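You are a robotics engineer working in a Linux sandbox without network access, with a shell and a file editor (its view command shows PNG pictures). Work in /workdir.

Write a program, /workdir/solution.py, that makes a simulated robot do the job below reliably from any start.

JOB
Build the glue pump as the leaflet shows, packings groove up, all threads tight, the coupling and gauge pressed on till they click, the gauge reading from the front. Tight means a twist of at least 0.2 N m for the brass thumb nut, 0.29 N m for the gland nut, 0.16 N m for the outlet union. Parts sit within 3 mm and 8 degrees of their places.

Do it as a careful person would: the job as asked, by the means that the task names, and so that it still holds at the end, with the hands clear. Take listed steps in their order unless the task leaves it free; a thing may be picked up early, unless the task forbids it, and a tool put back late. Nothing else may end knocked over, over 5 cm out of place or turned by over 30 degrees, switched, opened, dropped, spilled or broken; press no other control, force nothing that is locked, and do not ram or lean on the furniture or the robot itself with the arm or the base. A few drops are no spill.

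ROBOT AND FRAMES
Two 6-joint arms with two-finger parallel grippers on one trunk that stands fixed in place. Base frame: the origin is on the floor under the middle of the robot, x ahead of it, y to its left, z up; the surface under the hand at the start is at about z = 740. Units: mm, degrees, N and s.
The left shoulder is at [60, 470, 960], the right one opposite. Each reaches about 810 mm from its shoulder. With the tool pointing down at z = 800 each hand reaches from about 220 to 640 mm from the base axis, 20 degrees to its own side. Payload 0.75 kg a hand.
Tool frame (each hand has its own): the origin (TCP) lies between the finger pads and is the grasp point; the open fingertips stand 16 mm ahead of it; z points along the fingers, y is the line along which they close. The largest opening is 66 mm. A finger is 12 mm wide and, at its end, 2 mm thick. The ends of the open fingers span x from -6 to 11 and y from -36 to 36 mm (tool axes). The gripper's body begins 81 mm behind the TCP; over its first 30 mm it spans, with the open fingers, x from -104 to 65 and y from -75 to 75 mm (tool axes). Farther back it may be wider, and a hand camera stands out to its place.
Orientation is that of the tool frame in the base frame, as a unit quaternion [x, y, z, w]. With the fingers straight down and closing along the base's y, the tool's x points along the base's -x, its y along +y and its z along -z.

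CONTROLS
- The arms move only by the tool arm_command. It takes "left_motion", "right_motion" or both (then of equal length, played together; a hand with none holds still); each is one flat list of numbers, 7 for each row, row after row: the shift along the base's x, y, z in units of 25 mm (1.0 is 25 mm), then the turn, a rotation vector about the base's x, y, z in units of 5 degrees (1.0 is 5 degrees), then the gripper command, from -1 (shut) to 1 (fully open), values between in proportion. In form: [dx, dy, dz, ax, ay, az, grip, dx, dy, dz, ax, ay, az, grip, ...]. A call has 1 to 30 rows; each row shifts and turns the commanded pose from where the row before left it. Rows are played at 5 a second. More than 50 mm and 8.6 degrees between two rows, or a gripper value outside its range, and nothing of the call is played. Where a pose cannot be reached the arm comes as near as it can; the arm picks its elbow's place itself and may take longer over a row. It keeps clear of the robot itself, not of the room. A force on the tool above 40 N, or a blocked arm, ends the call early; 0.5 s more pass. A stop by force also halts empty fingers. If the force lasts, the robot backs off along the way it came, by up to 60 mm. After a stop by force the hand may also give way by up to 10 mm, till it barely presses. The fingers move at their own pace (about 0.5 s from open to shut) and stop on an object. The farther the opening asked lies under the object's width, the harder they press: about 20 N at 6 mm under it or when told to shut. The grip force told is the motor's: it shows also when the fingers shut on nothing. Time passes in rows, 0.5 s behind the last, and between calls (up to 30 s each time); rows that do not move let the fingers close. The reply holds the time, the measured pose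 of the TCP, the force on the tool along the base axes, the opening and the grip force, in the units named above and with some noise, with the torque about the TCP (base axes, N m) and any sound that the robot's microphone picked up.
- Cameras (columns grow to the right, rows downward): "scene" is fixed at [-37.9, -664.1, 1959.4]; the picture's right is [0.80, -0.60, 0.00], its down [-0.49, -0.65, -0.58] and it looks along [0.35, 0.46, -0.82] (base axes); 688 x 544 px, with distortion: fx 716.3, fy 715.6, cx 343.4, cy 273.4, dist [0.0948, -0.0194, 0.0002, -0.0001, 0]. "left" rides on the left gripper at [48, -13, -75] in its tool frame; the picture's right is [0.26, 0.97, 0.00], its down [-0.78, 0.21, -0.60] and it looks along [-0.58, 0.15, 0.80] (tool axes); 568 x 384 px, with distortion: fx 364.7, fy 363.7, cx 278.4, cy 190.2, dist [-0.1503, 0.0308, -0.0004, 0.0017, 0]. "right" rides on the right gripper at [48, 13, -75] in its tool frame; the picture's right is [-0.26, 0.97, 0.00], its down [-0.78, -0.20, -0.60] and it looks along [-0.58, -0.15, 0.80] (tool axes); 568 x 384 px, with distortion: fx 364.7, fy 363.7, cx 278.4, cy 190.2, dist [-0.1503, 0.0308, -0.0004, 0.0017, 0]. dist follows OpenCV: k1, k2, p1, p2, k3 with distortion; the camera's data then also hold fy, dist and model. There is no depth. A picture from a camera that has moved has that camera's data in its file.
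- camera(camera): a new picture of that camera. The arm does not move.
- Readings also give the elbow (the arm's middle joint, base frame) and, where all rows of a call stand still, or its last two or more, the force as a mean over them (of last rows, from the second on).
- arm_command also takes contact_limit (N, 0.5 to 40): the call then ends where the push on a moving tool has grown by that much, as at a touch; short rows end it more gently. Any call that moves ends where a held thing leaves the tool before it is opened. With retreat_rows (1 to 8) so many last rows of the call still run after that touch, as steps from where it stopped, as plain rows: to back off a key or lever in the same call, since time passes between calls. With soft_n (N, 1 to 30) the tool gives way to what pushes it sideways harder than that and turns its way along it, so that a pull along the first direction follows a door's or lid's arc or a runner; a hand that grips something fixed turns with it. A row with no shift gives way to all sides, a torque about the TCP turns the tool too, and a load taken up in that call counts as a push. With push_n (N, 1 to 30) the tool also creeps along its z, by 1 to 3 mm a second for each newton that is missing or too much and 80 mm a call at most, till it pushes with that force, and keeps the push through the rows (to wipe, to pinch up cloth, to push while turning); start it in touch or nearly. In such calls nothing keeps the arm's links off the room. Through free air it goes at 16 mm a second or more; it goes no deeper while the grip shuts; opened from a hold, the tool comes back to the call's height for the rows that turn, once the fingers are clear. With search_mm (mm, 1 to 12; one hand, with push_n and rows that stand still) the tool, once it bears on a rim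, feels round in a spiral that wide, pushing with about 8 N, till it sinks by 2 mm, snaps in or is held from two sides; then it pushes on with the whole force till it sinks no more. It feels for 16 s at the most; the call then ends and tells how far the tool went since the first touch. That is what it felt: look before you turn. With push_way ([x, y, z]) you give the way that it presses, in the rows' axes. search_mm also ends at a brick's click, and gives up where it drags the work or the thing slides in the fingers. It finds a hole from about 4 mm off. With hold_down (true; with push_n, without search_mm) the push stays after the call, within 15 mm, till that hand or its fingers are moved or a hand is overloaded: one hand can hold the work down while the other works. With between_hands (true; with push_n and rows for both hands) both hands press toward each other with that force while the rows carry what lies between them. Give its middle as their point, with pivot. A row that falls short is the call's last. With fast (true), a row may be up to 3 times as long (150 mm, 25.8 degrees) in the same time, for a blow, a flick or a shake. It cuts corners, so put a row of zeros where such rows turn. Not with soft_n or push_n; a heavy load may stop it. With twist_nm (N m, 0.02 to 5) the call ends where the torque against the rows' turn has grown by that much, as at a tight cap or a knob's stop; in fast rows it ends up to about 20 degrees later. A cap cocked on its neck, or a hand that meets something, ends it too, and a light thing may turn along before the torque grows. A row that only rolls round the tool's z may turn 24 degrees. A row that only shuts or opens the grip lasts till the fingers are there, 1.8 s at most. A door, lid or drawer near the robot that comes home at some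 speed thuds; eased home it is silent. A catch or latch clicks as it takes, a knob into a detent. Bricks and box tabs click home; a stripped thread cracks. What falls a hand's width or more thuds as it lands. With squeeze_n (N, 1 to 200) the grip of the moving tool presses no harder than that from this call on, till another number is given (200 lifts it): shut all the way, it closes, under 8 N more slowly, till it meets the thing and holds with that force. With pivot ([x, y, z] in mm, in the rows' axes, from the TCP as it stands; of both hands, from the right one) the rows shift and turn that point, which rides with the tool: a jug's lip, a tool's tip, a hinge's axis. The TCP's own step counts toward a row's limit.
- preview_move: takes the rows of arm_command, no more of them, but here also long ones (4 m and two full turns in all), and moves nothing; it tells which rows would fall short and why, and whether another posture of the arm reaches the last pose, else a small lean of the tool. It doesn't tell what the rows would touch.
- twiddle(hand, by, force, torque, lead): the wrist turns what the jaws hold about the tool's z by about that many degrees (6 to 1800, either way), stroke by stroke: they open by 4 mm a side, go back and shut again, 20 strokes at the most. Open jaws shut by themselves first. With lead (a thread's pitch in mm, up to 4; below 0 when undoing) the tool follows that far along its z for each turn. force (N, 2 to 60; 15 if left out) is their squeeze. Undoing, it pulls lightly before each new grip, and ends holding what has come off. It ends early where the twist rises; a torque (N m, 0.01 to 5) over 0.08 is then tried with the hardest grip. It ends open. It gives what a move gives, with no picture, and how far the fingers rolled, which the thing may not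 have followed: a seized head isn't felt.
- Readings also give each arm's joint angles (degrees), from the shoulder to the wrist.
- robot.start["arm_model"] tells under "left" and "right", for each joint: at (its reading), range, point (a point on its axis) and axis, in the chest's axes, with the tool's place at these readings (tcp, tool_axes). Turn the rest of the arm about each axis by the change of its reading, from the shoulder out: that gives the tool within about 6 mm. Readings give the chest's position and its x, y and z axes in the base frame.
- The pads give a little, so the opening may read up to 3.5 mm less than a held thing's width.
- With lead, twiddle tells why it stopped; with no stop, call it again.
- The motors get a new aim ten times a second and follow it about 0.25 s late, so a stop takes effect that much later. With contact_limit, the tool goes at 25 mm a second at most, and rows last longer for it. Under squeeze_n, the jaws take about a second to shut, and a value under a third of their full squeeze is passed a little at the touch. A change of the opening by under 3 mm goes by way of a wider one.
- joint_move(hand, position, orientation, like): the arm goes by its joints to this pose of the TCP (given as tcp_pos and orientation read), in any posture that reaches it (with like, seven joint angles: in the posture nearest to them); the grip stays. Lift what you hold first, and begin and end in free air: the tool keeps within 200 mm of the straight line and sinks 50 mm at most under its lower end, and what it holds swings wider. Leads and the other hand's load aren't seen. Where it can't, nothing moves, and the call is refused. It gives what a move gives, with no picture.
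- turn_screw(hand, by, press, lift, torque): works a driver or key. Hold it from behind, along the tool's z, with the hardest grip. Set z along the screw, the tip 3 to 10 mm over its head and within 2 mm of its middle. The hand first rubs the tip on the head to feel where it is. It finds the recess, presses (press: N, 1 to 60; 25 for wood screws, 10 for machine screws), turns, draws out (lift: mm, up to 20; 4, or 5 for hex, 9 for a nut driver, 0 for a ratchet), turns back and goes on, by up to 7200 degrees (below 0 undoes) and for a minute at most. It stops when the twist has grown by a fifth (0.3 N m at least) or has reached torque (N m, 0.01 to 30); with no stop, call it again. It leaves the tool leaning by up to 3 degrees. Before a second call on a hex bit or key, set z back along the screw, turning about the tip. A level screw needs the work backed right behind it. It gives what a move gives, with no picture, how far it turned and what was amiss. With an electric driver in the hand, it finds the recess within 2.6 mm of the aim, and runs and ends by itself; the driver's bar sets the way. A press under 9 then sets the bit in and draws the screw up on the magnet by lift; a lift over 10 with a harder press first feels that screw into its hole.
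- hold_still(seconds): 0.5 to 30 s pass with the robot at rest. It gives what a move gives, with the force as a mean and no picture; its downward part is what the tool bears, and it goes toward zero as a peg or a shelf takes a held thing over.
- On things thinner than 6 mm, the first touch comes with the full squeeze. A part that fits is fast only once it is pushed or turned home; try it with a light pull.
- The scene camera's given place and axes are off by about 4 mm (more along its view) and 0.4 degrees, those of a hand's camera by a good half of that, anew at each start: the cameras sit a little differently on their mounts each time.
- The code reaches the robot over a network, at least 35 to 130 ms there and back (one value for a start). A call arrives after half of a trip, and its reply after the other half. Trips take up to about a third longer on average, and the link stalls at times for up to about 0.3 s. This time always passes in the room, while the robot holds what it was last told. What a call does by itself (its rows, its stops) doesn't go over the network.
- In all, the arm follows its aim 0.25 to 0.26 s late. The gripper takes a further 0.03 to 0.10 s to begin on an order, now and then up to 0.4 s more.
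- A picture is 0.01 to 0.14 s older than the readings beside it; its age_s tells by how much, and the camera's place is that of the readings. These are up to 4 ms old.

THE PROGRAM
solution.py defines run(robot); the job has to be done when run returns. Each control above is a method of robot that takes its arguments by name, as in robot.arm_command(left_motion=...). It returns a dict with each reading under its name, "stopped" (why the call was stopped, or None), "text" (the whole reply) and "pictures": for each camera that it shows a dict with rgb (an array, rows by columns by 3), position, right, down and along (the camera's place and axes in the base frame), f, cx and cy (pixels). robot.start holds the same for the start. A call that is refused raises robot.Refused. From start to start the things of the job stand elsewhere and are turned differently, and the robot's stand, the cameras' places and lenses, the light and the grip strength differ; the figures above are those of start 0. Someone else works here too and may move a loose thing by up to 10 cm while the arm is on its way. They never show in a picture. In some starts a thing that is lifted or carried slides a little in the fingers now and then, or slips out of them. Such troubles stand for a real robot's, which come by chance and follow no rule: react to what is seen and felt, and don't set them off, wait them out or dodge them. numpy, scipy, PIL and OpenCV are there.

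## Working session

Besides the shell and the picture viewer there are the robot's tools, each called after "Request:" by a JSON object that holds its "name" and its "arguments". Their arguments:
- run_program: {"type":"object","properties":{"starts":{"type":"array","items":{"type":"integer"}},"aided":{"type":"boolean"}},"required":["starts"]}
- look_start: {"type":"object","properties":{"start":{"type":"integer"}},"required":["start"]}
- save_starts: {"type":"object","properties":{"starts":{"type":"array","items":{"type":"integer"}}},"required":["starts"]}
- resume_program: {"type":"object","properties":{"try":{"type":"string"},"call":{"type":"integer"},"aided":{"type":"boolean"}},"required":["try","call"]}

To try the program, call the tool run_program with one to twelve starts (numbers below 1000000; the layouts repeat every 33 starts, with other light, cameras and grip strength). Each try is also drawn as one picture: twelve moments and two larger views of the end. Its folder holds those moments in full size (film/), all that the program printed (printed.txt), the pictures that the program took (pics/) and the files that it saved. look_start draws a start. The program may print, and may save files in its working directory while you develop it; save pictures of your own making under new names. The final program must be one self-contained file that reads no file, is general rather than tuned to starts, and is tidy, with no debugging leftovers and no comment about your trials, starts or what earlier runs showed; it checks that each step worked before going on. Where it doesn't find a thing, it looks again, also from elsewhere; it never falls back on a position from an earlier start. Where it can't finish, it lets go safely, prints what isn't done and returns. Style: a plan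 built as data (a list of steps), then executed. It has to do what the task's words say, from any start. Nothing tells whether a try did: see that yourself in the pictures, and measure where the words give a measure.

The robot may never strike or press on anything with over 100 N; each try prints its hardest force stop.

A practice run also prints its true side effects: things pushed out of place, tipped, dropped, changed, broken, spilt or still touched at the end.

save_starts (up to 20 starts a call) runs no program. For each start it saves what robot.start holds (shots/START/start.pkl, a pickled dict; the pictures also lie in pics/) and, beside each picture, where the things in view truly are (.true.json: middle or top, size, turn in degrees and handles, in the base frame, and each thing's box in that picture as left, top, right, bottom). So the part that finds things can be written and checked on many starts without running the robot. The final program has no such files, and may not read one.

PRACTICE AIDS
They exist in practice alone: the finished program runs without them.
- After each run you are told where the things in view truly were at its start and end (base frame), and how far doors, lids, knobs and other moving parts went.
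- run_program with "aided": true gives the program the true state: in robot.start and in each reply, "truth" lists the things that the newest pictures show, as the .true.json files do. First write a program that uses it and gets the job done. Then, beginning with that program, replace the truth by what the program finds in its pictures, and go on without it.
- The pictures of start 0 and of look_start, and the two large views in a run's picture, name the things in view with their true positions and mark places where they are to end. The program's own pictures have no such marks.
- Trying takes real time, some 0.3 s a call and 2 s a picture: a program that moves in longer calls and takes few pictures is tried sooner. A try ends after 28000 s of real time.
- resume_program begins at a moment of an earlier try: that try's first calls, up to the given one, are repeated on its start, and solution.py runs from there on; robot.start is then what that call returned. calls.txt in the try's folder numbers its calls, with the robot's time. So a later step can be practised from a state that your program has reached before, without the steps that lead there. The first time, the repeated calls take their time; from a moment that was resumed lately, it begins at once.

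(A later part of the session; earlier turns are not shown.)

```bash
cd /workdir; cat src/b_shapes.py; cat src/c_sight.py
```

```text
from a_arm import *
from functools import lru_cache
from scipy.spatial import ConvexHull


# ------------------------------------------------------------------ the parts

class Kind:
    """A sort of part: turned outlines of (radius, height), listed outward over the top and on round.

    A corner with a third entry is too faint to look for. face: the height and the radii of the round top face.
    """

    def __init__(self, name, colour=None, face=None, profile=(), ball=0.0, pieces=(), lines=(), ground=None, period=0):
        self.name, self.colour, self.face, self.ball = name, colour, face, ball
        self.pieces, self.period = pieces, period
        self.ground = ground or face and ("table", face[2] + 8)
        if ball:
            profile = [(0.97 * ball * np.sin(a), ball * (1 + 0.97 * np.cos(a)), 0) for a in np.linspace(0, np.pi, 9)]
        self.cones, self.rings = np.zeros((0, 6)), np.zeros((0, 6))
        self.lines = np.array(lines, float).reshape(-1, 6)
        if len(profile):
            corners = np.array([corner[:2] for corner in profile], float)
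            following = np.roll(corners, -1, 0)
            out = (following - corners)[:, ::-1] * [-1, 1] / norm(following - corners, axis=1)[:, None]
            out += np.roll(out, 1, 0)
            sharp = [len(corner) == 2 and corner[0] > 0 for corner in profile]
            self.cones = np.c_[0 * corners, corners, following][corners[:, 0] + following[:, 0] > 0.01]
            self.rings = np.c_[0 * corners, corners, out / norm(out, axis=1)[:, None]][sharp]
        for piece, (x, y, z) in pieces:
            self.cones = np.vstack([self.cones, piece.cones + [x, y, 0, z, 0, z]])
            self.rings = np.vstack([self.rings, piece.rings + [x, y, 0, z, 0, 0]])
            self.lines = np.vstack([self.lines, piece.lines + [x, y, z] * 2])
        self.height = self.cones[:, 3].max()
        self.radius = (norm(self.cones[:, :2], axis=1) + self.cones[:, [2, 4]].max(1)).max()
        self.mark = np.array([0, 0, face[0] if face else self.height])

    def rests(self, steepest=180):
        """The ways in which it can lie on a table: (tilt, height of the middle of its underside)."""
        if self.ball or self.pieces or self is GASKET:
            return [(0, 0.0)]
        radii, heights = (np.linspace(self.cones[:, k], self.cones[:, k + 2], 21)[1::2] for k in (2, 3))
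        centre = np.array([0, np.average(heights, weights=radii ** 2 * (self.cones[:, 3] - self.cones[:, 5]))])
        corners = np.vstack([self.cones[:, 2:4], self.cones[:, 2:4] * [-1, 1]])
        hull, rests = ConvexHull(corners), []
        for ends, (out, up, offset) in zip(corners[hull.simplices], hull.equations):
            along = (ends - centre) @ [up, -out] / (-offset - up * centre[1])
            if out > -1e-6 and min(along) < -0.15 and max(along) > 0.15:
                rests.append((round(np.degrees(np.arccos(-up))), -offset))
        return sorted(rest for rest in rests if rest[0] <= steepest)

    @lru_cache(None)
    def columns(self):
        """Upright cylinders (x, y, radius, top) that together hold it."""
        tops = {}
        for x, y, r, z in self.cones[:, :4]:
            tops[x, y, r] = max(z, tops.get((x, y, r), 0))
        if self.ground and self.ground[0] == "green":
            tops.update({(x, y, 27): PLATE for x in np.linspace(-100, 100, 7) for y in (-27, 11, 49)})
        if self is CASTING:
            tops.update({(0.65 * x, 0.65 * y, 10): 19 for x, y, _ in CORNERS})
        return np.array([(x, y, r, z) for (x, y, r), z in tops.items()
                         if not any(key[:2] == (x, y) and key[2] > r and top >= z for key, top in tops.items())])

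    def blocks(self, starts, ways):
        """Which of these rays, in the part's own frame, hit it."""
        cx, cy, r0, z0, r1, z1 = self.cones.T
        (x, y, z), (dx, dy, dz) = starts.T[:, :, None], ways.T[:, :, None]
        x, y, flat = x - cx, y - cy, z0 == z1
        slope = (r1 - r0) / np.where(flat, 1, z1 - z0)
        r, dr = r0 + slope * (z - z0), slope * dz
        a, b, c = dx * dx + dy * dy - dr * dr + 1e-12, x * dx + y * dy - r * dr, x * x + y * y - r * r
        root = np.sqrt(np.maximum(b * b - a * c, 0))
        t = (z0 - z) / (dz + 1e-12)
        r = np.hypot(x + t * dx, y + t * dy)
        hit = flat & (t > 0) & ((r - r0) * (r - r1) <= 0)
        for t in (-b - root) / a, (-b + root) / a:
            hit |= ~flat & (root > 0) & (t > 0) & ((z + t * dz - z0) * (z + t * dz - z1) <= 0)
        return hit.any(1)

    def outline(self, eye, step):
        """Points and tangents of the edges that show from eye, in the part's own frame."""
        edges = []
        for x, y, r, z, out, up in self.rings:
            count = max(10, int(2 * np.pi * r / step))
            angles = (np.arange(count) + 0.5) * 2 * np.pi / count
            radial = np.c_[np.cos(angles), np.sin(angles), 0 * angles]
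            edges.append(np.c_[radial * r + [x, y, z], cross(UP, radial), radial * out + up * UP])
        lines = [(line[:3], line[3:], UP) for line in self.lines]
        for x, y, r, top, r1, bottom in self.cones:
            away = eye[:2] - [x, y]
            if r == r1 and top - bottom > 4 and norm(away) > 1.3 * r:
                for side in -1, 1:
                    radial = spin(heading(away) + side * np.degrees(np.arccos(r / norm(away))))[:, 0]
                    lines.append((radial * r + [x, y, bottom], radial * r + [x, y, top], radial))
        for start, end, out in lines:
            count = max(1, int(norm(end - start) / step / 2))
            points = start + (np.arange(count)[:, None] + 0.5) / count * (end - start)
            edges.append(np.c_[points, np.tile(np.r_[(end - start) / norm(end - start), out], (count, 1))])
        if self.ball:
            # A polished ball shows its rim and, more clearly, the mirrored horizon.
            toward = (eye - self.ball * UP) / norm(eye - self.ball * UP)
            angles = np.linspace(0, 2 * np.pi, max(20, int(5 * self.ball / step)), endpoint=False)
            level = np.c_[np.cos(angles), np.sin(angles), 0 * angles]
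            for out in toward + level, cross(toward, level[::2]):
                out /= norm(out, axis=1)[:, None]
                along = np.roll(out, 1, 0) - np.roll(out, -1, 0)
                edges.append(np.c_[self.ball * (UP + out), along / norm(along, axis=1)[:, None], out])
        points, tangents, out = np.split(np.vstack(edges), 3, axis=1)
        shows = ~self.blocks(points + 0.12 * out, eye - points)
        return points[shows], tangents[shows]


class Body:
    """A part at a place: base is the middle of its underside."""

    def __init__(self, kind, base, axes=np.eye(3)):
        self.kind, self.base, self.axes = kind, np.array(base, float), axes
        self.support = self.shown = self.evidence = 0.0
        self.unrest = 0  # the largest tilt that a knock or a fall may have given it

    def point(self, *local):
        return self.base + self.axes @ np.array(local, float)

    def mark(self):
        return self.point(*self.kind.mark)

    def middle(self):
        return self.point(0, 0, self.kind.height / 2)

    def heading(self):
        return heading(self.axes[:, 1]) - 90

    def tilt(self):
        return np.degrees(np.arccos(np.clip(self.axes[2, 2], -1, 1)))

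    def blocks(self, points, eye):
        return self.kind.blocks((points - self.base) @ self.axes, (eye - points) @ self.axes)

    def columns(self):
        """Upright cylinders (x, y, radius, top) that together hold it."""
        kind, (upright, aside) = self.kind, (abs(self.axes[2, 2]), norm(self.axes[:2, 2]))
        if self.tilt() > 25:
            top = self.middle()[2] + upright * kind.height / 2 + aside * kind.radius
            return np.array([[*self.middle()[:2], np.hypot(aside * kind.height / 2, kind.radius), top]])
        columns = kind.columns()
        return np.insert(self.base + columns[:, [0, 1, 3]] @ self.axes.T, 2, columns[:, 2], axis=1)


def resting(kind, rest, bearing, spot):
    """The part lying in one of its ways, its middle over a spot of the ground, its top toward bearing."""
    axes = spin(bearing) @ turn([0, rest[0], 0])
    return Body(kind, spot + rest[1] * UP - axes[:, 2] * [1, 1, 0] * kind.height / 2, axes)


def polygon(corners):
    return [(*a, *b) for a, b in zip(corners, corners[1:] + corners[:1])]


PACKING = [(6.4, 0), (6.4, 8), (8.4, 8), (9.7, 5, 0), (11.1, 8), (13, 8), (13, 0)]
SEAT = Kind("valve seat", "white", (16, 8.8, 15), [(5.8, 0), (5.8, 13), (8.8, 16), (15, 16), (15, 0)])
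LARGE_BALL = Kind("large ball", "bright", (13, 0, 6.8), ball=9.5)
SMALL_BALL = Kind("small ball", "bright", (9.6, 0, 5), ball=7)
CAGE = Kind("ball cage", "brass", (34, 0, 17.6), [(0, 34), (17.2, 34), (18.5, 32.7), (18.5, 0), (15.4, 0), (15.4, 31, 0), (0, 31)])
CYLINDER = Kind("cylinder", "steel", (76, 19.4, 22),
                [(19.4, 0, 0), (19.4, 76), (22, 76), (22, 62.3), (27, 62.3), (27, 59, 0), (23.6, 59, 0), (23.6, 0)])
GASKET = Kind("gasket", "orange", (8, 22.6, 27.4), [(22.6, 0), (22.6, 8), (27.4, 8), (27.4, 0)])
PISTON = Kind("piston", "white", (16, 0, 19), [(0, 101), (4, 101), (6, 98), (6, 16), (19, 16), (19, 0), (0, 0)])
NUT = Kind("thumb nut", "brass", (15, 4.3, 13.2),
           [(4.3, 0), (4.3, 15), (13.2, 15), (13.5, 5.5), (8.5, 5), (8.5, 0)])
RING = Kind("support ring", "brass", (8, 6.6, 13), [(6.3, 0), (6.3, 7), (7.5, 8), (13, 8), (13, 0)])
BLUE = Kind("blue packing", "blue", (8, 6.4, 13), PACKING)
WHITE = Kind("white packing", "white", (8, 6.4, 13), PACKING)
GLAND = Kind("gland nut", "brass", (22, 6.7, 22.7), [(6.7, 16, 0), (6.7, 22), (22.8, 22), (22.8, 0), (18.5, 0), (18.5, 16, 0)])
COUPLING = Kind("coupling", "red", (24.5, 0, 10), [(0, 24.5), (10, 24.5), (10, 21.3), (7.5, 21.3, 0), (7.5, 17.4, 0), (11, 17.4),
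                                                   (11, 0), (6.5, 0), (6.5, 11, 0), (0, 11)])
UNION = Kind("outlet union", "steel", (29, 0, 15), [(0, 45), (4, 45), (4, 31), (15, 29), (15, 0), (11.5, 0), (11.5, 25, 0), (0, 25)])
GAUGE = Kind("gauge", "white", (30, 20, 22.3), [(0, 30), (20, 30), (22.3, 29.5), (22.3, 27.5, 0), (22, 27.4, 0), (22, 14.3), (19.5, 12.3),
                                                (11.5, 12.3), (11.5, 0), (5.5, 0), (4.3, 1.5), (4.3, 12, 0), (0, 12)], period=360)
BOX = Kind("stuffing box", "steel", (43, 14, 18), [(13.7, 14, 0), (13.7, 41.5), (15, 43), (18, 43), (18, 17, 0), (28.1, 17), (28.1, 0)])
EAR = Kind("ear", "green", (17.2, 4.9, 11.2), [(4.9, 6, 0), (4.9, 17.2), (11.2, 17.2), (11.2, 6)])
POCKET = Kind("pocket", "steel", (26, 15.5, 19), [(5.8, 20), (15.5, 20.1, 0), (15.5, 26), (19, 26), (19, 20)])
STUD = Kind("stud", "steel", (121, 0, 3.5), [(0, 121), (2.9, 121), (4, 119.5, 0), (4, 97, 0), (6.5, 97), (6.5, 20), (0, 20)])
BOSS = Kind("outlet boss", "steel", (34, 4.3, 11), [(4.3, 20, 0), (4.3, 32), (6.5, 34), (11, 34), (11, 20)])
NIPPLE = Kind("gauge nipple", "brass", (38, 0, 2.6), [(0, 38), (2.6, 38), (4, 36, 0), (4, 27.5), (7.7, 27.4, 0), (7.7, 20, 0), (0, 20)],
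              lines=polygon([spin(angle) @ [9, 0, 27.5] for angle in range(30, 360, 60)]))
NEEDLE = 225
CORNERS = [spin(angle)[:, 0] * 58 for angle in (90, 210, 330)]
BOSS_AT, NIPPLE_AT, PLATE = (98, 10, 0), (-96.5, 10, 0), 20
CASTING = Kind("top casting", "steel", BOX.face, pieces=[(BOX, (0, 0, 0))] + [(EAR, at) for at in CORNERS], ground=("table", 48), period=120,
               lines=[np.array([(30, side, 15), (48, side, 15)]) @ spin(heading(at)).T for at in CORNERS for side in (-7.7, 7.7)])
PLATE_EDGES = polygon([(-122, -49, 18), (122, -49, 18), (122, 71, 18), (-122, 71, 18)])


def pump_of(pieces):
    return Kind("pump foot", "steel", POCKET.face, pieces=pieces, lines=PLATE_EDGES, ground=("green", 28))


FOOT = pump_of([(POCKET, (0, 0, 0)), (BOSS, BOSS_AT), (NIPPLE, NIPPLE_AT)] + [(STUD, at) for at in CORNERS])
LOOSE = {SEAT: 1, LARGE_BALL: 1, CAGE: 1, CYLINDER: 1, GASKET: 1, PISTON: 1, CASTING: 1, NUT: 3, RING: 1,
         BLUE: 2, WHITE: 1, GLAND: 1, COUPLING: 1, SMALL_BALL: 1, UNION: 1, GAUGE: 1}
from b_shapes import *
import copy
from scipy import fft, special


# ------------------------------------------------------------------ the pictures

FINGER = np.array([(16, -0.3, 9.2, 0, 2), (-25, -17, 19, 3.5, 18), (-36, -21, 27, 4.5, 23),
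                   (-48, -26, 30, 6, 26), (-58, -23, 24, 7, 26.5)])


def sample(picture, pixels):
    grid = pixels.reshape(-1, pixels.shape[-2], 2).astype(np.float32)
    found = cv2.remap(picture, grid, None, cv2.INTER_LINEAR, borderMode=cv2.BORDER_REPLICATE)
    return found.reshape(pixels.shape[:-1] + picture.shape[2:])


def edge_field(picture):
    """Each pixel's edge direction as a doubled angle, of length near 1 on a clear edge."""
    dx, dy = (cv2.Sobel(picture, -1, a, 1 - a, scale=1 / 8) for a in (1, 0))
    xx, yy, xy = (cv2.transform(a * b, np.ones((1, 3))) for a, b in ((dx, dx), (dy, dy), (dx, dy)))
    return np.dstack([xx - yy, 2 * xy]) / (xx + yy + 50)[..., None]


class View:
    """One picture of a hand's camera, and where that camera truly was."""

    def __init__(self, arm, picture):
        self.arm, self.opening, self.rgb = arm, arm.opening, picture["rgb"]
        self.focus = np.array([picture["f"], picture.get("fy", picture["f"])])
        self.middle, self.lens = np.array([picture["cx"], picture["cy"]]), np.array(picture["dist"], float)
        hand = camera_axes(picture) @ arm.mount[1].T
        self.joints = arm.inverse(picture["position"] - hand @ arm.mount[0], hand, arm.joints)
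        self.place()
        self.free = self.beside_fingers()

    @property
    @lru_cache(2)
    def picture(self):
        return cv2.GaussianBlur(self.rgb.astype(np.float32), (0, 0), 0.7)

    @property
    @lru_cache(2)
    def field(self):
        return cv2.GaussianBlur(edge_field(self.picture), (0, 0), 1)

    def place(self):
        errors, mount = self.arm.errors, self.arm.mount
        self.at, self.hand, self.jacobian = self.arm.truly(self.joints)
        self.eye = self.at + self.hand @ (mount[0] + errors[6:9])
        self.axes = self.hand @ turn(errors[9:12]) @ mount[1]

    def imagined(self, joints, opening):
        """What this camera would take in from another posture."""
        view = copy.copy(self)
        view.joints, view.opening = joints, opening
        view.place()
        if opening != self.opening:
            view.free = view.beside_fingers()
        return view

    def pixels(self, points):
        local = (points - self.eye) @ self.axes
        x, y = (np.clip(local[..., k] / np.maximum(local[..., 2], 1), -1.5, 1.5) for k in (0, 1))
        (k1, k2, p1, p2, k3), r = self.lens, x * x + y * y
        gain = 1 + r * (k1 + r * (k2 + r * k3)) + 2 * (p1 * y + p2 * x)
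        return np.stack([x * gain + p2 * r, y * gain + p1 * r], -1) * self.focus + self.middle

    def beside_fingers(self):
        free = np.zeros(self.rgb.shape[:2], np.uint8)
        free[1:-1, 1:-1] = 1
        for side in -1, 1:
            for pair in zip(FINGER, FINGER[1:]):
                corners = np.array([(x, side * (self.opening / 2 + y), row[0])
                                    for row in pair for x in row[1:3] for y in row[3:]])
                hull = cv2.convexHull(self.pixels(self.at + corners @ self.hand.T).astype(np.int32))
                cv2.fillConvexPoly(free, hull, 0)
        return cv2.erode(free, cv2.getStructuringElement(cv2.MORPH_ELLIPSE, (11, 11)))

    def shows(self, pixels):
        return sample(self.free, pixels) > 0

    def edges(self, body, others=(), spacing=3.0, near=None):
        """The body's visible edge points, their pixels, the normals there, and the visible share."""
        step = spacing * norm(body.mark() - self.eye) / self.focus[0]
        points, tangents = body.kind.outline((self.eye - body.base) @ body.axes, step)
        points, tangents = body.base + points @ body.axes.T, tangents @ body.axes.T
        if near:
            close = norm(points - near[0], axis=1) < near[1]
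            points, tangents = points[close], tangents[close]
        if not len(points):
            return points, points[:, :2], points[:, :2], 0.0
        pixels = self.pixels(points)
        along = self.pixels(points + 0.1 * tangents) - pixels
        normals = along[:, ::-1] * [-1, 1] / (norm(along, axis=1)[:, None] + 1e-9)
        keep = self.shows(pixels)
        for other in others:
            keep[keep] = ~other.blocks(points[keep] + 0.004 * (self.eye - points[keep]), self.eye)
        return points[keep], pixels[keep], normals[keep], keep.mean()

    def search(self, body, others, reach, near=None):
        """The shift of the body, across the line of sight, that lays its edges on the picture's."""
        _, pixels, normals, _ = self.edges(body, others, 4.0, near)
        if len(pixels) < 8:
            return 0.0, np.zeros(3)
        depth = max((body.mark() - self.eye) @ self.axes[:, 2], 50)
        reach = int(reach * self.focus[0] / depth) + 2
        steps = np.arange(-reach, reach + 1, 1 + reach // 16)
        shifts = np.stack(np.meshgrid(steps, steps), -1).reshape(-1, 2)
        doubled = np.c_[normals[:, 0] ** 2 - normals[:, 1] ** 2, 2 * normals.prod(1)]
        scores = (sample(self.field, pixels + shifts[:, None]) * doubled).sum(2).mean(1)
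        best = np.argmax(scores - 0.03 * (norm(shifts, axis=1) / reach) ** 2)
        level = np.eye(3)[:2]
        rates = self.pixels(body.mark() + level) - self.pixels(body.mark())
        return scores[best], np.linalg.lstsq(rates.T, shifts[best], rcond=None)[0] @ level

    def nearest_edges(self, pixels, normals, width):
        """How far along each normal the picture's edge lies, and how clear it is."""
        offsets = np.arange(-width - 1.5, width + 1.51, 0.5)
        across, along = pixels[:, None] + offsets[:, None] * normals[:, None], normals[:, None, ::-1] * [1, -1]
        profile = sum(sample(self.picture, across + k * along) for k in (-1, 0, 1)) / 3
        slope, offsets = norm(profile[:, 2:] - profile[:, :-2], axis=2), offsets[2:-2]
        before, here, after = slope[:, :-2], slope[:, 1:-1], slope[:, 2:]
        merit = (here >= before) * (here > after) * np.sqrt(here) * np.exp(-(offsets / width) ** 2)
        best = np.arange(len(merit)), merit.argmax(1)
        before, here, after, found = before[best], here[best], after[best], merit[best] > 0
        miss = offsets[best[1]] + found * 0.25 * (before - after) / np.minimum(before - 2 * here + after, -1e-6)
        return miss, found * here ** 2 / (here ** 2 + 64)

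    def fit(self, guess, others=(), reach=0.0, doubt=(5, 5, 0.01, 0.01, 0.01, 3), frame=np.eye(3), near=None):
        """The pose near guess that the picture shows. doubt: mm along and degrees about frame's axes."""
        body = Body(guess.kind, guess.base, guess.axes)
        if reach:
            body.base += self.search(body, others, reach, near)[1]
        prior, moved = np.diag(np.r_[doubt[:3], np.radians(doubt[3:])] ** -2.0), np.zeros(6)
        for width in 3.5, 2.5, 2.0, 1.5, 1.5:
            points, pixels, normals, body.shown = self.edges(body, others, near=near)
            if len(points) < 12:
                body.support = body.evidence = 0.0
                return body
            miss, clear = self.nearest_edges(pixels, normals, width)
            rates = np.stack([((self.pixels(points + 0.01 * way) - pixels) * normals).sum(1) for way in np.eye(3)], 1)
            mark = body.mark()
            rates = 100 * np.c_[rates @ frame, cross(points - mark, rates) @ frame]
            step = np.zeros(6)
            for _ in range(3):
                weights = clear / (1 + ((miss - rates @ step) / (0.4 * width)) ** 2) / 4
                step = np.linalg.solve((rates.T * weights) @ rates + prior, (rates.T * weights) @ miss - prior @ moved)
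            moved += step
            rotation = turn(np.degrees(frame @ step[3:]))
            body.axes, body.base = rotation @ body.axes, mark + frame @ step[:3] + rotation @ (body.base - mark)
            body.support = np.mean(clear * np.exp(-(miss - rates @ step) ** 2))
            body.evidence = (body.support - 0.3) * len(points)
        return body

    def lying_at(self, kind, spot, others, reach, rests):
        """The part in that of its resting poses, its middle on the line of sight to spot, which the picture bears out best."""
        guesses = []
        for rest in rests:
            rise = resting(kind, rest, 0, spot).middle()[2] - spot[2]
            under = spot + (self.eye - spot) * [1, 1, 0] * rise / (self.eye - spot)[2]
            turned = []
            for bearing in range(0, kind.period if kind.pieces else 360 if rest[0] % 180 else 1, 12):
                body = resting(kind, rest, bearing, under)
                score, shift = self.search(body, others, reach)
                body.base += shift
                turned.append((score, body))
            guesses += sorted(turned, key=lambda guess: -guess[0])[:4]
        return max((self.fit(body, others, doubt=(5, 5, 0.5, 1, 1, 8)) for _, body in guesses), key=lambda fit: fit.evidence)

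    def table_colour(self):
        """The table is the bluest large surface in a picture."""
        colours = cv2.blur(self.rgb, (5, 5))[::4, ::4][self.free[::4, ::4] > 0]
        colours = colours[colours[:, 1] > 55]
        if len(colours) < 100:
            return np.array([130, 150, 165])
        blueness = tint_of(colours) @ [-1, 1] - abs(tint_of(colours).sum(1) + 0.07) / 2
        return np.median(colours[abs(blueness - np.percentile(blueness, 85)) < 0.05], 0)

    def has_colour(self, body):
        """Whether a small part shows its colour; the larger ones are known well enough by their edges."""
        kind = body.kind
        if kind.ball or kind.height > 25:
            return True
        points = np.array([(r0 + r1) / 2 * CIRCLE + (z0 + z1) / 2 * UP for _, _, r0, z0, r1, z1 in kind.cones])
        pixels = self.pixels(body.base + points @ body.axes.T)
        like, shown = likeness(sample(self.picture, pixels), self.table_colour())[kind.colour], self.shows(pixels)
        return like[shown].sum() > 0.55 * shown.sum()

    def turned_to_fit(self, body):
        """How well each heading, in steps of one degree, lays the body's edges on the picture's."""
        points, tangents = body.kind.outline(UP * 1e4, 4.0)
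        spins = np.array([spin(angle).T for angle in range(360)])
        pixels = self.pixels(body.base + points @ spins)
        x, y = np.moveaxis(self.pixels(body.base + (points + 0.1 * tangents) @ spins) - pixels, -1, 0)
        field = sample(cv2.GaussianBlur(self.field, (0, 0), 1.1), pixels)
        agreement = (field[..., 0] * (y * y - x * x) - field[..., 1] * 2 * x * y) / (x * x + y * y + 1e-9)
        return ((agreement - 0.1) * self.shows(pixels)).mean(1)

    def needle(self, gauge):
        """How red the dial is along each heading, in steps of one degree."""
        spokes = np.array([spin(angle)[:, 0] for angle in range(360)])[:, None] * np.arange(6, 15, 0.5)[:, None]
        pixels = self.pixels(gauge.mark() + spokes)
        red = tint_of(sample(self.picture, pixels))[..., 0]
        return ndimage.gaussian_filter1d(((red - np.median(red)) * self.shows(pixels)).mean(1), 2, mode="wrap")

    def candidates(self, kinds):
        """Places on the table where a round top face of these kinds seems to lie."""
        height, size = self.eye[2] - TABLE, 600
        scale, nadir = height / 300, self.eye[:2]
        ahead = self.axes[:2, 2] / max(-self.axes[2, 2], 0.5)
        corner = nadir + ahead * height * 0.8 - size / 2 * scale
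        grid = np.dstack([*np.meshgrid(np.arange(size), np.arange(size), indexing="ij")]) * scale + corner
        pixels = self.pixels(np.dstack([grid, np.full((size, size), TABLE)]))
        flat, free = sample(self.picture, pixels), self.shows(pixels)
        kx, ky = np.meshgrid(fft.fftfreq(size), fft.rfftfreq(size), indexing="ij")
        k, angle = (2 * np.pi * np.hypot(kx, ky) + 1e-6).astype(np.float32), np.arctan2(ky, kx).astype(np.float32)
        field, soft = edge_field(flat) * free[..., None], np.exp(-0.3 * k * k)
        edges = soft * (fft.rfft2(field[..., 1]) * np.sin(2 * angle) - fft.rfft2(field[..., 0]) * np.cos(2 * angle))
        tints = {name: soft * fft.rfft2(like * free) for name, like in likeness(flat, self.table_colour()).items()}
        for kind in kinds:
            z, inner, outer = kind.face
            grow = height / (height - z)
            radii = [r * grow / scale * k for r in (inner, outer) if r]
            rings = fft.irfft2(edges * sum(special.j0(x) - 2 * special.j1(x) / x for x in radii)) / len(radii)
            tint = fft.irfft2(tints[kind.colour] * special.j0((inner + outer) / 2 * grow / scale * k))
            around = fft.irfft2(tints[kind.ground[0]] * special.j0(kind.ground[1] * grow / scale * k))
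            score = rings * (0.15 + 0.85 * tint) * np.clip(around / (0.85 if kind.ball else 0.6) + 0.1, 0, 1)
            peaks = np.argwhere((score == cv2.dilate(score, np.ones((15, 15)))) & (score > 0.22))
            for peak in sorted(peaks, key=lambda at: -score[tuple(at)])[:LOOSE.get(kind, 1) + 3]:
                yield score[tuple(peak)], Body(kind, [*nadir + (grid[tuple(peak)] - nadir) / grow, TABLE])


def tint_of(rgb):
    """Redness and blueness against green, which do not change with the brightness."""
    logs = np.log(np.asarray(rgb, np.float32) + 8)
    return logs[..., [0, 2]] - logs[..., 1:2]


def likeness(rgb, table):
    """How much each pixel looks like each of the materials."""
    red, blue = np.moveaxis(tint_of(rgb) - tint_of(table), -1, 0)
    light = rgb[..., 1] / np.float32(table[1])
    glare = np.clip((rgb.min(-1) - 205) / 30, 0, 1)

    def within(value, low, high, soft=0.06):
        return np.clip(np.minimum(value - low, high - value) / soft + 0.5, 0, 1)

    return {"table": within(red, -0.13, 0.08, 0.04) * within(blue, -0.07, 0.1, 0.04) * within(light, 0.5, 9),
            "black": within(light, -1, 0.55) * within(blue, -0.15, 0.2),
            "bright": within(light / (cv2.medianBlur(rgb[..., 1].astype(np.uint8), 31) + 1.0) * table[1], 1.08, 9, 0.15)
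            * within(blue, -0.3, 0.1),
            "steel": within(red, -0.2, 0.24) * within(blue, -0.2, 0.15),
            "white": np.maximum(within(red - blue, 0.09, 0.42) * within(blue, -0.24, 0.03), glare),
            "brass": np.maximum(within(red, 0.1, 0.55) * within(blue, -1.4, -0.2), 0.7 * glare),
            "orange": within(red, 0.5, 1.3) * within(blue, -1.5, -0.33),
            "red": within(red, 0.6, 3) * within(blue, -0.75, 0.3),
            "blue": within(red, -2, -0.25) * within(blue, 0.15, 1),
            "green": within(red, -0.8, -0.04) * within(blue, -0.6, -0.16)}
```

```bash
cd /workdir; cat src/d_world.py
```

```text
from c_sight import *
from scipy.optimize import linear_sum_assignment


# ------------------------------------------------------------------ the table

AT_TIPS = 48
# Boxes that hold the right hand behind its fingers: their spans along the tool's axes, and a spacing for points on them.
HAND = [((-18, 19), (-76, 76), (-100, -71), 6.5), ((19, 42), (-26, 26), (-100, -81), 7), ((41, 66), (2, 24), (-93, -70), 6),
        ((-110, -18), (-30, 30), (-140, -89), 14), ((-35, 35), (-35, 35), (-220, -100), 18)]


class Sighting:
    """Where one picture showed a part, kept in the camera's frame so that calibration can move it."""

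    def __init__(self, view, body, merit, landmark=None):
        self.view, self.kind, self.merit, self.landmark = view, body.kind, merit, landmark
        self.local = (body.mark() - view.eye) @ view.axes

    def ray(self):
        return self.view.axes @ self.local

    def place(self):
        ray = self.ray()
        return self.view.eye + ray * (TABLE + self.kind.mark[2] - self.view.eye[2]) / ray[2] - self.kind.mark


def calibrate(arms, sightings, tolerance):
    """Fits the arms' joint and camera errors, and the landmarks' places, to the sightings."""
    landmarks = list({id(s.landmark): s.landmark for s in sightings}.values())
    prior = np.tile(np.array([0.6, 0.6, 0.6, 2, 2, 2, 1.5, 1.5, 1.5, 0.3, 0.3, 0.3, 5, 1.5, 1.5]), 2) ** -2
    for _ in range(3):
        normal = np.diag(np.r_[prior, np.full(2 * len(landmarks), 1e-4)])
        pull = np.r_[-prior * np.concatenate([arm.errors for arm in arms]), np.zeros(2 * len(landmarks))]
        for sighting in sightings:
            view, ray = sighting.view, sighting.ray()
            depth, lever = norm(ray), view.eye + ray - view.at
            sight = np.outer(ray, ray) / depth ** 2
            whiten = (np.eye(3) - sight) / (0.1 + depth / 1200) + sight / (depth * (0.01 + depth / 1500 / sighting.kind.face[2]))
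            miss = whiten @ (sighting.landmark.mark() - view.eye - ray)
            rates, first, own = np.zeros((3, len(pull))), 15 * arms.index(view.arm), 30 + 2 * landmarks.index(sighting.landmark)
            rates[:, first:first + 15] = np.c_[np.radians(view.jacobian[:3] + cross(view.jacobian[3:].T, lever).T),
                                               view.hand, np.radians(cross(view.hand.T, ray).T), np.eye(3)]
            rates[:, own:own + 2] = -np.eye(3)[:, :2]
            rates, weight = whiten @ rates, 1 / (1 + miss @ miss / tolerance ** 2)
            normal += weight * rates.T @ rates
            pull += weight * rates.T @ miss
            sighting.miss = miss
        step = np.linalg.solve(normal, pull)
        for arm, change in zip(arms, step[:30].reshape(2, 15)):
            arm.errors += change
        for landmark, change in zip(landmarks, step[30:].reshape(-1, 2)):
            landmark.base[:2] += change
        for view in {s.view for s in sightings}:
            view.place()
    return normal


def gather(sightings, radius):
    """Gives the sightings of one part a common landmark; returns those seen more than once."""
    kept, left = [], [(s, s.place()) for s in sightings]
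    while left:
        groups = [[(s, p) for s, p in left if s.kind is seed.kind and norm(p - at) < radius] for seed, at in left]
        group = max(groups, key=lambda members: sum(s.merit for s, _ in members))
        if len(group) < 2:
            break
        landmark = Body(group[0][0].kind, np.median([p for _, p in group], 0))
        for sighting, _ in group:
            sighting.landmark = landmark
            kept.append(sighting)
        left = [(s, p) for s, p in left if not any(s is member for member, _ in group)]
    return kept


def sightings_in(view, kinds):
    """All that looks like one of these kinds of part, the likeliest first."""
    found = []
    for score, guess in view.candidates(kinds):
        core = guess.kind.pieces[0][0] if guess.kind.pieces else guess.kind
        body = view.fit(Body(core, guess.base), reach=2, doubt=(5, 5, 4, 1, 1, 1))
        if score * body.support > 0.1:
            found.append(Sighting(view, Body(guess.kind, body.base, body.axes), score * body.support))
    found.sort(key=lambda s: -s.merit * (0.3 if s.kind.ball else 1))
    kept = []
    for sighting in found:
        ray = sighting.ray() / norm(sighting.ray())
        rivals = [other for other in kept if norm(cross(ray, other.ray())) < 0.8 * other.kind.face[2] + 5]
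        if all(other.kind.ball or (sighting.merit > 0.7 * other.merit and not sighting.kind.ball) for other in rivals):
            kept.append(sighting)
    return kept


def name_parts(sightings, kinds):
    """One place for each of the kinds listed, so that the sightings agree best with them."""
    spots = []
    for sighting in sorted(sightings, key=lambda s: -s.merit):
        near = [spot for spot in spots if norm(spot[0].place() - sighting.place()) < 12]
        near[0].append(sighting) if near else spots.append([sighting])
    merits = np.array([[sum(s.merit for s in spot if s.kind is kind) for kind in kinds] for spot in spots])
    parts = []
    for row, column in zip(*linear_sum_assignment(np.sqrt(merits.reshape(-1, len(kinds))), maximize=True)):
        if merits[row, column] > 0.17:
            own = [s for s in spots[row] if s.kind is kinds[column]]
            parts.append(Body(kinds[column], np.average([s.place() for s in own], 0, [s.merit ** 3 for s in own])))
    return parts


class World:
    """What is known of the table: the parts, the wall, the leaflet and the arms' errors."""

    CELL = 5.0
    GRID = np.dstack([*np.mgrid[150:900:CELL, -650:850:CELL], np.full((150, 300), TABLE)])

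    def __init__(self, arms):
        self.arms, self.parts, self.pump = arms, [], None
        self.bare = np.zeros(self.GRID.shape[:2], bool)

    def take_stock(self, views, sightings):
        """Calibrates the arms on the survey's pictures and lists their parts; tells whether all were found."""
        clear = [s for s in sightings if s.merit > 0.25 and not s.kind.ball]
        for radius, tolerance in (30, 15), (20, 6), (10, 3), (5, 2):
            calibrate(self.arms, gather(clear, radius), tolerance)
        kinds = [FOOT] + [kind for kind, count in LOOSE.items() for _ in range(count)]
        tall = [part for part in name_parts(sightings, kinds) if part.kind.height > 40]
        for part in tall:
            self.find_heading(part, views)
        sightings = [s for s in sightings if not s.kind.ball or not any(
            part.blocks(s.place() + s.kind.mark + np.eye(3) * 2, s.view.eye).any() for part in tall)]
        self.parts = name_parts(sightings, kinds)
        for part in self.parts:
            self.find_heading(part, views)
        anchors = []
        for part in self.parts:
            for kind, at in part.kind.pieces or [(part.kind, (0, 0, 0))]:
                landmark = Body(kind, part.point(*at), part.axes) if part.kind.pieces else part
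                anchors += self.anchors(views, landmark, [other for other in self.parts if other is not part])
        calibrate(self.arms, anchors, 2)
        for part in self.parts:
            if part.kind.pieces:
                self.refit(part, views)
        self.map_table(views)
        self.pump = next((part for part in self.parts if part.kind is FOOT), None)
        if self.pump:
            shown, edgy = sum(self.ground_in(view).astype(int) for view in views)
            self.marked = ndimage.binary_dilation(edgy > 0.35 * shown)
        return len(self.parts) == len(kinds)

    @staticmethod
    def anchors(views, landmark, others):
        """The close, clear sightings of a landmark."""
        mark = landmark.mark()
        others = [other for other in others if norm(other.base - landmark.base) < other.kind.radius + other.kind.height + 30]
        for view in views:
            if not landmark.kind.ball and norm(mark - view.eye) < 480 and view.shows(view.pixels(mark[None]))[0]:
                body = view.fit(landmark, others, doubt=(2, 2, 3, 0.2, 0.2, 1))
                if body.support > 0.45 and body.shown > 0.7:
                    yield Sighting(view, body, body.support, landmark)

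    @staticmethod
    def find_heading(part, views):
        near = [view for view in views if norm(part.mark() - view.eye) < 480] or views
        if part.kind is GAUGE:
            part.axes = spin(np.argmax(sum(view.needle(part) for view in near)) - NEEDLE)
        elif part.kind.pieces:
            part.axes = spin(np.argmax(sum(view.turned_to_fit(part) for view in near)))

    @staticmethod
    def refit(part, views):
        fits = [view.fit(part, reach=2) for view in views if norm(part.mark() - view.eye) < 480]
        best = max(fits + [part], key=lambda fit: fit.support * fit.shown)
        part.base, part.axes = best.base, best.axes

    def map_table(self, views):
        """Finds the bare table, and from it the wall at its end and the leaflet."""
        x, y = self.GRID[..., 0], self.GRID[..., 1]
        surely = (x > 380) & (y > -400) & (y < 580) & ((x < 570) | (abs(y - 50) > 280))
        for view in views:
            pixels = view.pixels(self.GRID)
            seen = view.shows(pixels) & (norm(self.GRID - view.eye, axis=2) < 520)
            colours = sample(cv2.blur(view.rgb, (3, 3)), pixels)
            table = seen & (likeness(colours, view.table_colour())["table"] > 0.5) & (colours.min(2) < 235)
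            if (seen & surely).sum() > 500 and table[seen & surely].mean() > 0.4:
                self.bare |= ndimage.binary_opening(table, iterations=2)
        ends = (y[0] > 560) & (self.bare[(x[:, 0] > 350) & (x[:, 0] < 750)].mean(0) < 0.25)
        self.wall = y[0][ends].min(initial=850) - self.CELL
        taken = ~self.bare
        for *at, radius, _ in pillars_of(self.parts):
            taken &= norm(self.GRID[..., :2] - at, axis=2) > radius + 12
        leaflet = ndimage.binary_opening(taken & (x > 530) & (y > -300) & (y < 400), iterations=5)
        leaflet = leaflet.astype(np.uint8)
        if leaflet.any():
            cv2.fillConvexPoly(leaflet, cv2.convexHull(cv2.findNonZero(leaflet)), 1)
        self.from_leaflet = (ndimage.distance_transform_edt(1 - leaflet) - ndimage.distance_transform_edt(leaflet)) * self.CELL
        self.from_clutter = (ndimage.distance_transform_edt(~ndimage.binary_opening(taken, iterations=2)) - 0.5) * self.CELL

    def distances(self, field, points):
        return ndimage.map_coordinates(field, ((points[:, :2] - self.GRID[0, 0, :2]) / self.CELL).T, order=1, mode="nearest")

    def room(self, points):
        """How far these points keep from the wall and the leaflet, which leans back."""
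        leaflet = self.distances(self.from_leaflet, points) + np.minimum((points[:, 2] - TABLE) / 5, 15)
        return min((self.wall - points[:, 1]).min(), leaflet.min())

    def crowding(self, points, pillars):
        """A penalty for these points of a hand coming near the pillars, other clutter, the wall or the leaflet."""
        height = points[:, 2] - TABLE
        gaps = [np.maximum(self.distances(self.from_clutter, points), height - 13).min() + 4, height[AT_TIPS:].min() + 4]
        aside, over = gaps_between(points, pillars, 8, 6)
        gap = min(gaps + [np.maximum(aside, 1.5 * over).min(initial=99)])
        return max(8 - gap, 0) ** 2 * 1.5 + 300 * max(1 - gap, 0) + max(35 - self.room(points), 0) ** 2 / 10

    def ground(self, points):
        """The spots of the table, or of the pump's foot, under these points."""
        on_plate = (abs((points - self.pump.base) @ self.pump.axes[:, :2] - [0, 11]) < [115, 53]).all(-1)
        return points * [1, 1, 0] + np.multiply.outer(TABLE + PLATE * on_plate, UP)

    def ground_in(self, view):
        """The cells of the ground that the view shows clear of the known parts, and those of them that show an edge."""
        clear, cells = view.free.copy(), self.ground(self.GRID)
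        for part in self.parts:
            for x, y, radius, top in part.columns():
                if part is not self.pump or top > TABLE + PLATE + 1:
                    rims = [[x, y, z] + (radius + 3) * CIRCLE for z in (self.ground(np.array([x, y, 0]))[2], top + 2)]
                    cv2.fillConvexPoly(clear, cv2.convexHull(view.pixels(np.vstack(rims)).astype(np.int32)), 0)
        pixels = view.pixels(cells)
        shown = (sample(cv2.erode(clear, np.ones((9, 9))), pixels) > 0) & (norm(cells - view.eye, axis=2) < 520)
        return np.array([shown, shown & (sample(cv2.dilate(norm(view.field, axis=2), np.ones((5, 5))), pixels) > 0.4)])

    def strays(self, view):
        """Spots of the ground on which the view shows something new."""
        found = self.ground_in(view)[1] & ~self.marked & (self.from_clutter > 6)
        labels = ndimage.label(ndimage.binary_dilation(found, iterations=2))[0] * found
        sizes = np.bincount(labels[found], minlength=1)
        return [self.ground(self.GRID[labels == label].mean(0)) for label in np.argsort(-sizes)[:5] if sizes[label] > 3]

    def free_spots(self, part, wanted, *ways):
        """A few places on the bare table, with the wanted room round them, well within the reach of the arms."""
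        spots = self.GRID[::4, ::4].reshape(-1, 3)
        room = np.minimum(self.distances(self.from_clutter, spots), spots[:, 0] - 230)
        for *at, radius, top in pillars_of(self.parts):
            room = np.minimum(room, norm(spots[:, :2] - at, axis=1) - radius - min(top - TABLE, 90) / 3)
        room -= part.kind.radius
        costs = np.maximum(wanted - room, 0) ** 2 / 5 + 1e4 * (room < 12) + norm(spots - part.base, axis=1) / 50
        for arm, lean in ways:
            reach = norm((spots - arm.shoulder)[:, :2], axis=1) - WRIST * np.sin(np.radians(abs(lean)))
            costs += np.maximum(reach - 500, 0) ** 2 / 150
        for _ in range(3):
            spot = spots[costs.argmin()]
            if costs.min() < 1e4:
                yield spot
            costs += 1e4 * (norm(spots - spot, axis=1) < 60)


def pillars_of(bodies):
    return np.vstack([np.zeros((0, 4))] + [body.columns() for body in bodies])


def gaps_between(points, pillars, wide, high):
    """How far beside and above each pillar each point lies, for those that may come that near."""
    points = points[points[:, 2] < pillars[:, 3].max(initial=0) + high]
    reach = pillars[:, 2:3] + wide
    near = (pillars[:, :2] + reach > points[:, :2].min(0, initial=1e4)) & (pillars[:, :2] - reach < points[:, :2].max(0, initial=-1e4))
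    x, y, radius, top = pillars[near.all(1)].T[:, :, None]
    return np.hypot(points[:, 0] - x, points[:, 1] - y) - radius, points[:, 2] - top


@lru_cache(None)
def hand_points(opening, side):
    """Points over the surface of that side's hand, in the tool's frame; the first AT_TIPS of them lie on the fingertips."""
    stations = np.array([[np.interp(-z, -FINGER[:, 0], column) for column in FINGER.T] for z in np.arange(16, -60, -6)])
    points = [[(x, finger * (opening / 2 + y), z) for z, x0, x1, *ys in stations for x in np.linspace(x0, x1, 4)
               for y in ys for finger in (-1, 1)]]
    for *spans, step in HAND:
        ticks = [np.linspace(low, high, int((high - low) / step) + 2) for low, high in spans]
        grid = np.stack(np.meshgrid(*ticks), -1).reshape(-1, 3)
        outside = (grid[:, 2] == spans[2][1]) | np.isin(grid[:, 0], spans[0]) | np.isin(grid[:, 1], spans[1])
        points.append(grid[outside] * [1, -side, 1])
    return np.vstack(points)
```

```bash
cd /workdir; sed -n 1,235p src/e_hands.py
```

```text
from d_world import *
from collections import namedtuple
from itertools import product


# ------------------------------------------------------------------ looking, picking and placing

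SURVEY = [(460, 140, 990, -75, 15), (425, 205, 1010, -110, -20), (275, 210, 1005, -75, -15), (270, 110, 1000, -15, -15),
          (290, 390, 1025, -20, -20), (325, 405, 955, 75, -10), (500, 400, 990, 70, -15), (385, 460, 1000, 25, -10),
          (510, 480, 1000, -45, -15), (520, 310, 1005, -15, 15)]
PARK = (310, 420, 1040, -15, 0)
TIPS = 16.0
STRIDE = 10
BEARINGS = np.arange(0, 360, STRIDE)
LEANS = (0, 8, -12, 15, 22, 29, 36, 43, 50, 57)
KNOCKED, FALLEN = 160, 180


def into_body(arm, joints):
    """How far each point of the hand lies behind, and below, the edge of the room that the robot keeps round its body."""
    position, axes, _ = arm.forward(joints)
    x, y, z = (position + hand_points(WIDEST, arm.side) @ axes.T).T
    return np.array([183 - x, np.where(abs(abs(y) - 470) < 130, 940, 840) - z])


class Grip:
    """How an upright part is held: its width there, and the fingertips' height above its underside."""

    def __init__(self, width, height, spare=14.0, squeeze=200, x=3.5, y=0.0):
        self.width, self.height, self.open, self.squeeze = width, height, min(width + spare, WIDEST), squeeze
        self.x, self.y = x, y

    def holds(self, opening):
        return max(self.width - 4, 2) < opening < self.width + 2.5

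    def tool_at(self, body, axes):
        """Where the tool stands with the lowest corner of its tips at the grip's height."""
        lean = -axes[2, 0]
        return body.base + (self.height + 4.7 * abs(lean) - 4.5 * lean ** 2) * UP - axes @ [self.x + 4.5 * lean, self.y, TIPS]


class TurningGrip(Grip):
    """How a part that has fallen over is held: across its axis, at that height on it."""

    def tool_at(self, body, axes):
        tips = body.point(0, 0, self.height) + 3 * axes[:, 2]
        tips[2] = max(tips[2], TABLE + 1.5 + 4.7 * abs(axes[2, 0]))
        return tips - axes @ [4.4, 0, TIPS]


GRIPS = {SEAT: Grip(30, 9), LARGE_BALL: Grip(19, 6), CAGE: Grip(37, 22), CYLINDER: Grip(44, 65),
         GASKET: Grip(4.8, 3.5, squeeze=6, x=4.4, y=25), PISTON: Grip(12, 80), CASTING: Grip(36, 26), NUT: Grip(27, 6.5),
         RING: Grip(26, 2), BLUE: Grip(26, 2), WHITE: Grip(26, 2), GLAND: Grip(46, 9), COUPLING: Grip(22, 8),
         SMALL_BALL: Grip(14, 4), UNION: Grip(30, 18.5), GAUGE: Grip(44, 18)}
TURNING_GRIPS = {kind: TurningGrip(grip.width, kind.height / 2) for kind, grip in GRIPS.items()}
TURNING_GRIPS.update({CYLINDER: TurningGrip(47.5, 38, 18), PISTON: TurningGrip(12, 36), NUT: TurningGrip(27, 10),
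                      COUPLING: TurningGrip(22, 10), UNION: TurningGrip(30, 17), GAUGE: TurningGrip(44, 21)})

# take, put: the tool's axes at both ends. where: the part as it is to be put.
Move = namedtuple("Move", "arm grip take put where")
# part: as it stood when it was taken. held: the same in the tool's frame.
Load = namedtuple("Load", "move part held")


class Hands:
    """The two arms at the table."""

    def __init__(self, robot):
        self.robot, self.heard = robot, []
        self.arms = [Arm(robot, name, self.heard) for name in ("left", "right")]
        self.world = World(self.arms)
        self.active, self.load, self.views, self.mirages = None, None, {}, []
        self.failures, self.random = 0, np.random.default_rng(0)

    def look(self, arm):
        reply = self.robot.camera(camera=arm.name)
        arm.listen(reply)
        self.views[arm] = View(arm, reply["pictures"][arm.name])
        return self.views[arm]

    @staticmethod
    def listed_pose(arm, x, y, z, bearing, lean):
        return np.array([x, arm.side * y, z], float), hand_axes(arm.side * bearing, lean)

    def survey(self):
        """Looks over the whole table, and once more from other places if a part is missing."""
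        views, sightings = [], []
        for arm in self.arms:
            arm.regain_aim()
        self.arms[1].go(self.arms[1].swing(*self.listed_pose(self.arms[1], *PARK)))
        for shift in (0, 0, 0, 0, 0), (-15, 35, -25, 22, -3):
            for arm in self.arms:
                for pose in SURVEY:
                    try:
                        arm.go(arm.swing(*self.listed_pose(arm, *np.add(pose, shift))), rest=2)
                    except Stopped:
                        arm.regain_aim()
                    views.append(self.look(arm))
                    sightings += sightings_in(views[-1], [*LOOSE, FOOT])
                arm.go(arm.swing(*self.listed_pose(arm, *PARK)))
            if self.world.take_stock(views, sightings):
                break
        note("survey", views=len(views), found=len(self.world.parts), wall=self.world.wall)
        if not self.world.pump:
            raise Impasse("the pump foot was not found")

    def bodies(self, but=None):
        return [body for body in self.world.parts if body is not but]

    # ---------------------------------------------------------- getting about

    def hull(self, arm, opening):
        """Points over the hand and what it holds, in the tool's frame."""
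        points = hand_points(round(opening), arm.side)
        if not self.load:
            return points
        held = self.load.held
        rims = np.vstack([[x, y, z] + radius * CIRCLE for x, y, radius, top in held.kind.columns() for z in (0, top)])
        return np.vstack([points, held.base + rims @ held.axes.T])

    def park(self):
        if self.active:
            self.travel(self.active, *self.listed_pose(self.active, *PARK), WIDEST)
            self.active = None

    def travel(self, arm, position, axes, opening=None, rest=1):
        """Goes up, across and down again. A load is carried no higher than it has to be."""
        if arm is not self.active:
            self.park()
        self.active = arm
        points, pillars = self.hull(arm, max(arm.opening, opening or 0)), pillars_of(self.bodies())

        def clear_height(joints):
            hull, (behind, below) = arm.hull(joints, points), into_body(arm, joints)
            aside, over = gaps_between(hull, pillars, 22, 1e3)
            return arm.truly(joints)[0][2] + max(TABLE + 32 - hull[:, 2].min(), 20 - over[aside < 22].min(initial=1e3),
                                                 below[behind > 2].max(initial=-1e3) + 5)

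        (at, turned), height = arm.pose(), clear_height(arm.joints)
        if at[2] < height - 8:
            arm.go(arm.line(arm.within_reach(np.r_[at[:2], height], turned), turned, 25), rest=0, learn=False)
        if not arm.sure:
            arm.regain_aim()
        arm.grip = arm.grip if opening is None else opening
        track = self.track(arm, position, axes, points)
        poses = [arm.truly(joints)[:2] for joints in track]
        along = np.cumsum([0] + [norm((b[0] - a[0])[:2]) + norm(turn_between(a[1], b[1])) for a, b in zip(poses, poses[1:])])
        heights, levels = np.array([clear_height(joints) for joints in track]), np.array([at[2] for at, _ in poses])
        if self.load:
            levels[1:-1] = TABLE
        else:
            levels = np.maximum(levels, np.minimum(levels + np.minimum(along, along[-1] - along) / 2, TABLE + 145))
        heights = (np.maximum(heights, levels) - 1.2 * np.maximum(abs(along - along[:, None]) - 20, 0)).max(1)
        path = [arm.solve(arm.within_reach(np.r_[at[:2], height], turned), turned, joints)
                for (at, turned), height, joints in zip(poses, heights, track)]
        arm.go(path[int(heights[0] < levels[0] + 8):] + arm.line(position, axes, 25, path[-1]), rest)

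    def track(self, arm, position, axes, points):
        """Motor angles for the way across: direct, or else drawn back from the wall and the leaflet."""
        track = [arm.joints] + arm.swing(position, axes)
        room = [self.world.room(arm.hull(joints, points)) for joints in track]
        if min(room) < min(room[0], room[-1], 33) - 3:
            (at, turned), limits = arm.pose(), np.array([450, self.world.wall - 150, 2000])
            track = [arm.joints] + arm.line(np.minimum(at, limits), turned, 38)
            track += arm.swing(np.minimum(position, limits), axes, track[-1])
            track += arm.line(position, axes, 38, track[-1])
        return track

    # ---------------------------------------------------------- choosing a hold

    def awkwardness(self, arm, lean, body, grip, bodies, bearings, rise=40.0):
        """For each of the bearings, what speaks against holding the body so; 100 is too much."""
        points, costs = hand_points(round(grip.open), arm.side), np.full(len(bearings), 1000.0)
        pillars = pillars_of(bodies)
        pillars = pillars[norm(pillars[:, :2] - body.base[:2], axis=1) > 4]
        for index, bearing in enumerate(bearings):
            axes = hand_axes(bearing, lean)
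            position = grip.tool_at(body, axes)
            wrist = position - WRIST * axes[:, 2] - arm.shoulder
            stretch = max(norm(wrist), norm(wrist + rise * UP))
            if stretch < REACH + 8 and norm(wrist[:2]) > 130:
                try:
                    joints = arm.solve(position, axes)
                except Trouble:
                    continue
                margin = np.minimum(joints - arm.limits[:, 0], arm.limits[:, 1] - joints)
                costs[index] = (max(stretch - 530, 0) ** 2 / 100 + (np.maximum(25 - margin, 0) ** 2).sum() / 4
                                + max(28 - joints[4], 0) ** 2 / 3 + max(into_body(arm, joints).min(0).max() + 6, 0) ** 2
                                + abs(joints[5]) / 50 + abs(joints[3]) / 10
                                + self.world.crowding(arm.hull(joints, points), pillars))
        return costs + 4 * min(self.failures, 4) * self.random.random(len(costs))

    @staticmethod
    def best_leg(kind, take, put):
        """The cheapest pair of bearings that leaves the part turned as wanted: (cost, to take, to put)."""
        total = take[:, None] + put + 1e4 * ((BEARINGS[:, None] - BEARINGS) % (kind.period or STRIDE) != 0)
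        first, second = np.unravel_index(total.argmin(), total.shape)
        return total.min(), BEARINGS[first], BEARINGS[second]

    def plan_move(self, part, goal, rise):
        """How to bring an upright part to goal, or first to a free spot from which that is easier."""
        kind, grip, bodies = part.kind, GRIPS[part.kind], self.bodies(part)
        take, put, choices = {}, {}, []
        for lean in LEANS:
            if choices and min(choice[0][0] for choice in choices) < min(lean ** 2 / 30, lean ** 2 / 125 + 25):
                break
            for way in ((arm, lean) for arm in self.arms):
                take[way] = self.awkwardness(*way, part, grip, bodies, part.heading() + BEARINGS) + lean ** 2 / 125
                put[way] = self.awkwardness(*way, goal, grip, bodies, goal.heading() + BEARINGS, rise)
                put[way] += lean ** 2 / 40 + max(lean - 30, 0) ** 2 / 3
                choices.append((self.best_leg(kind, take[way], put[way]), way, goal))
        leg, way, where = min(choices, key=lambda choice: choice[0])
        giver, taker = min(take, key=lambda way: take[way].min()), min(put, key=lambda way: put[way].min())
        least = leg[0] - 25
        if take[giver].min() + put[taker].min() < least:
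            for spot in self.world.free_spots(part, 35, giver, taker):
                down, up = (self.awkwardness(*way, Body(kind, spot), grip, bodies, BEARINGS) for way in (giver, taker))
                for steps in range(len(BEARINGS) if kind.period else 1):
                    first = self.best_leg(kind, take[giver], np.roll(down, -steps))
                    total = first[0] + self.best_leg(kind, np.roll(up, -steps), put[taker])[0]
                    if total < least:
                        least, leg, way, where = total, first, giver, Body(kind, spot, spin(BEARINGS[steps]))
        note("plan", kind=kind.name, arm=way[0].name, lean=way[1], cost=leg[0], relay=None if where is goal else where.base)
        if leg[0] > 500:
            raise Impasse(f"no hand can move the {kind.name} to its place")
        return Move(way[0], grip, hand_axes(part.heading() + leg[1], way[1]), hand_axes(where.heading() + leg[2], way[1]), where)

    def plan_turn(self, part):
        """How to bring a part that has fallen over nearer to standing: the hand leans one way to take it, the other to put it."""
        kind, grip, bodies, choices = part.kind, TURNING_GRIPS[part.kind], self.bodies(part), []

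        def costs(arm, side, change, body, headings):
            return self.awkwardness(arm, 7 + side * change / 2, body, grip, bodies, headings + 90 - 90 * side)

        headings = BEARINGS if part.tilt() > 160 else np.array([part.heading()])
```

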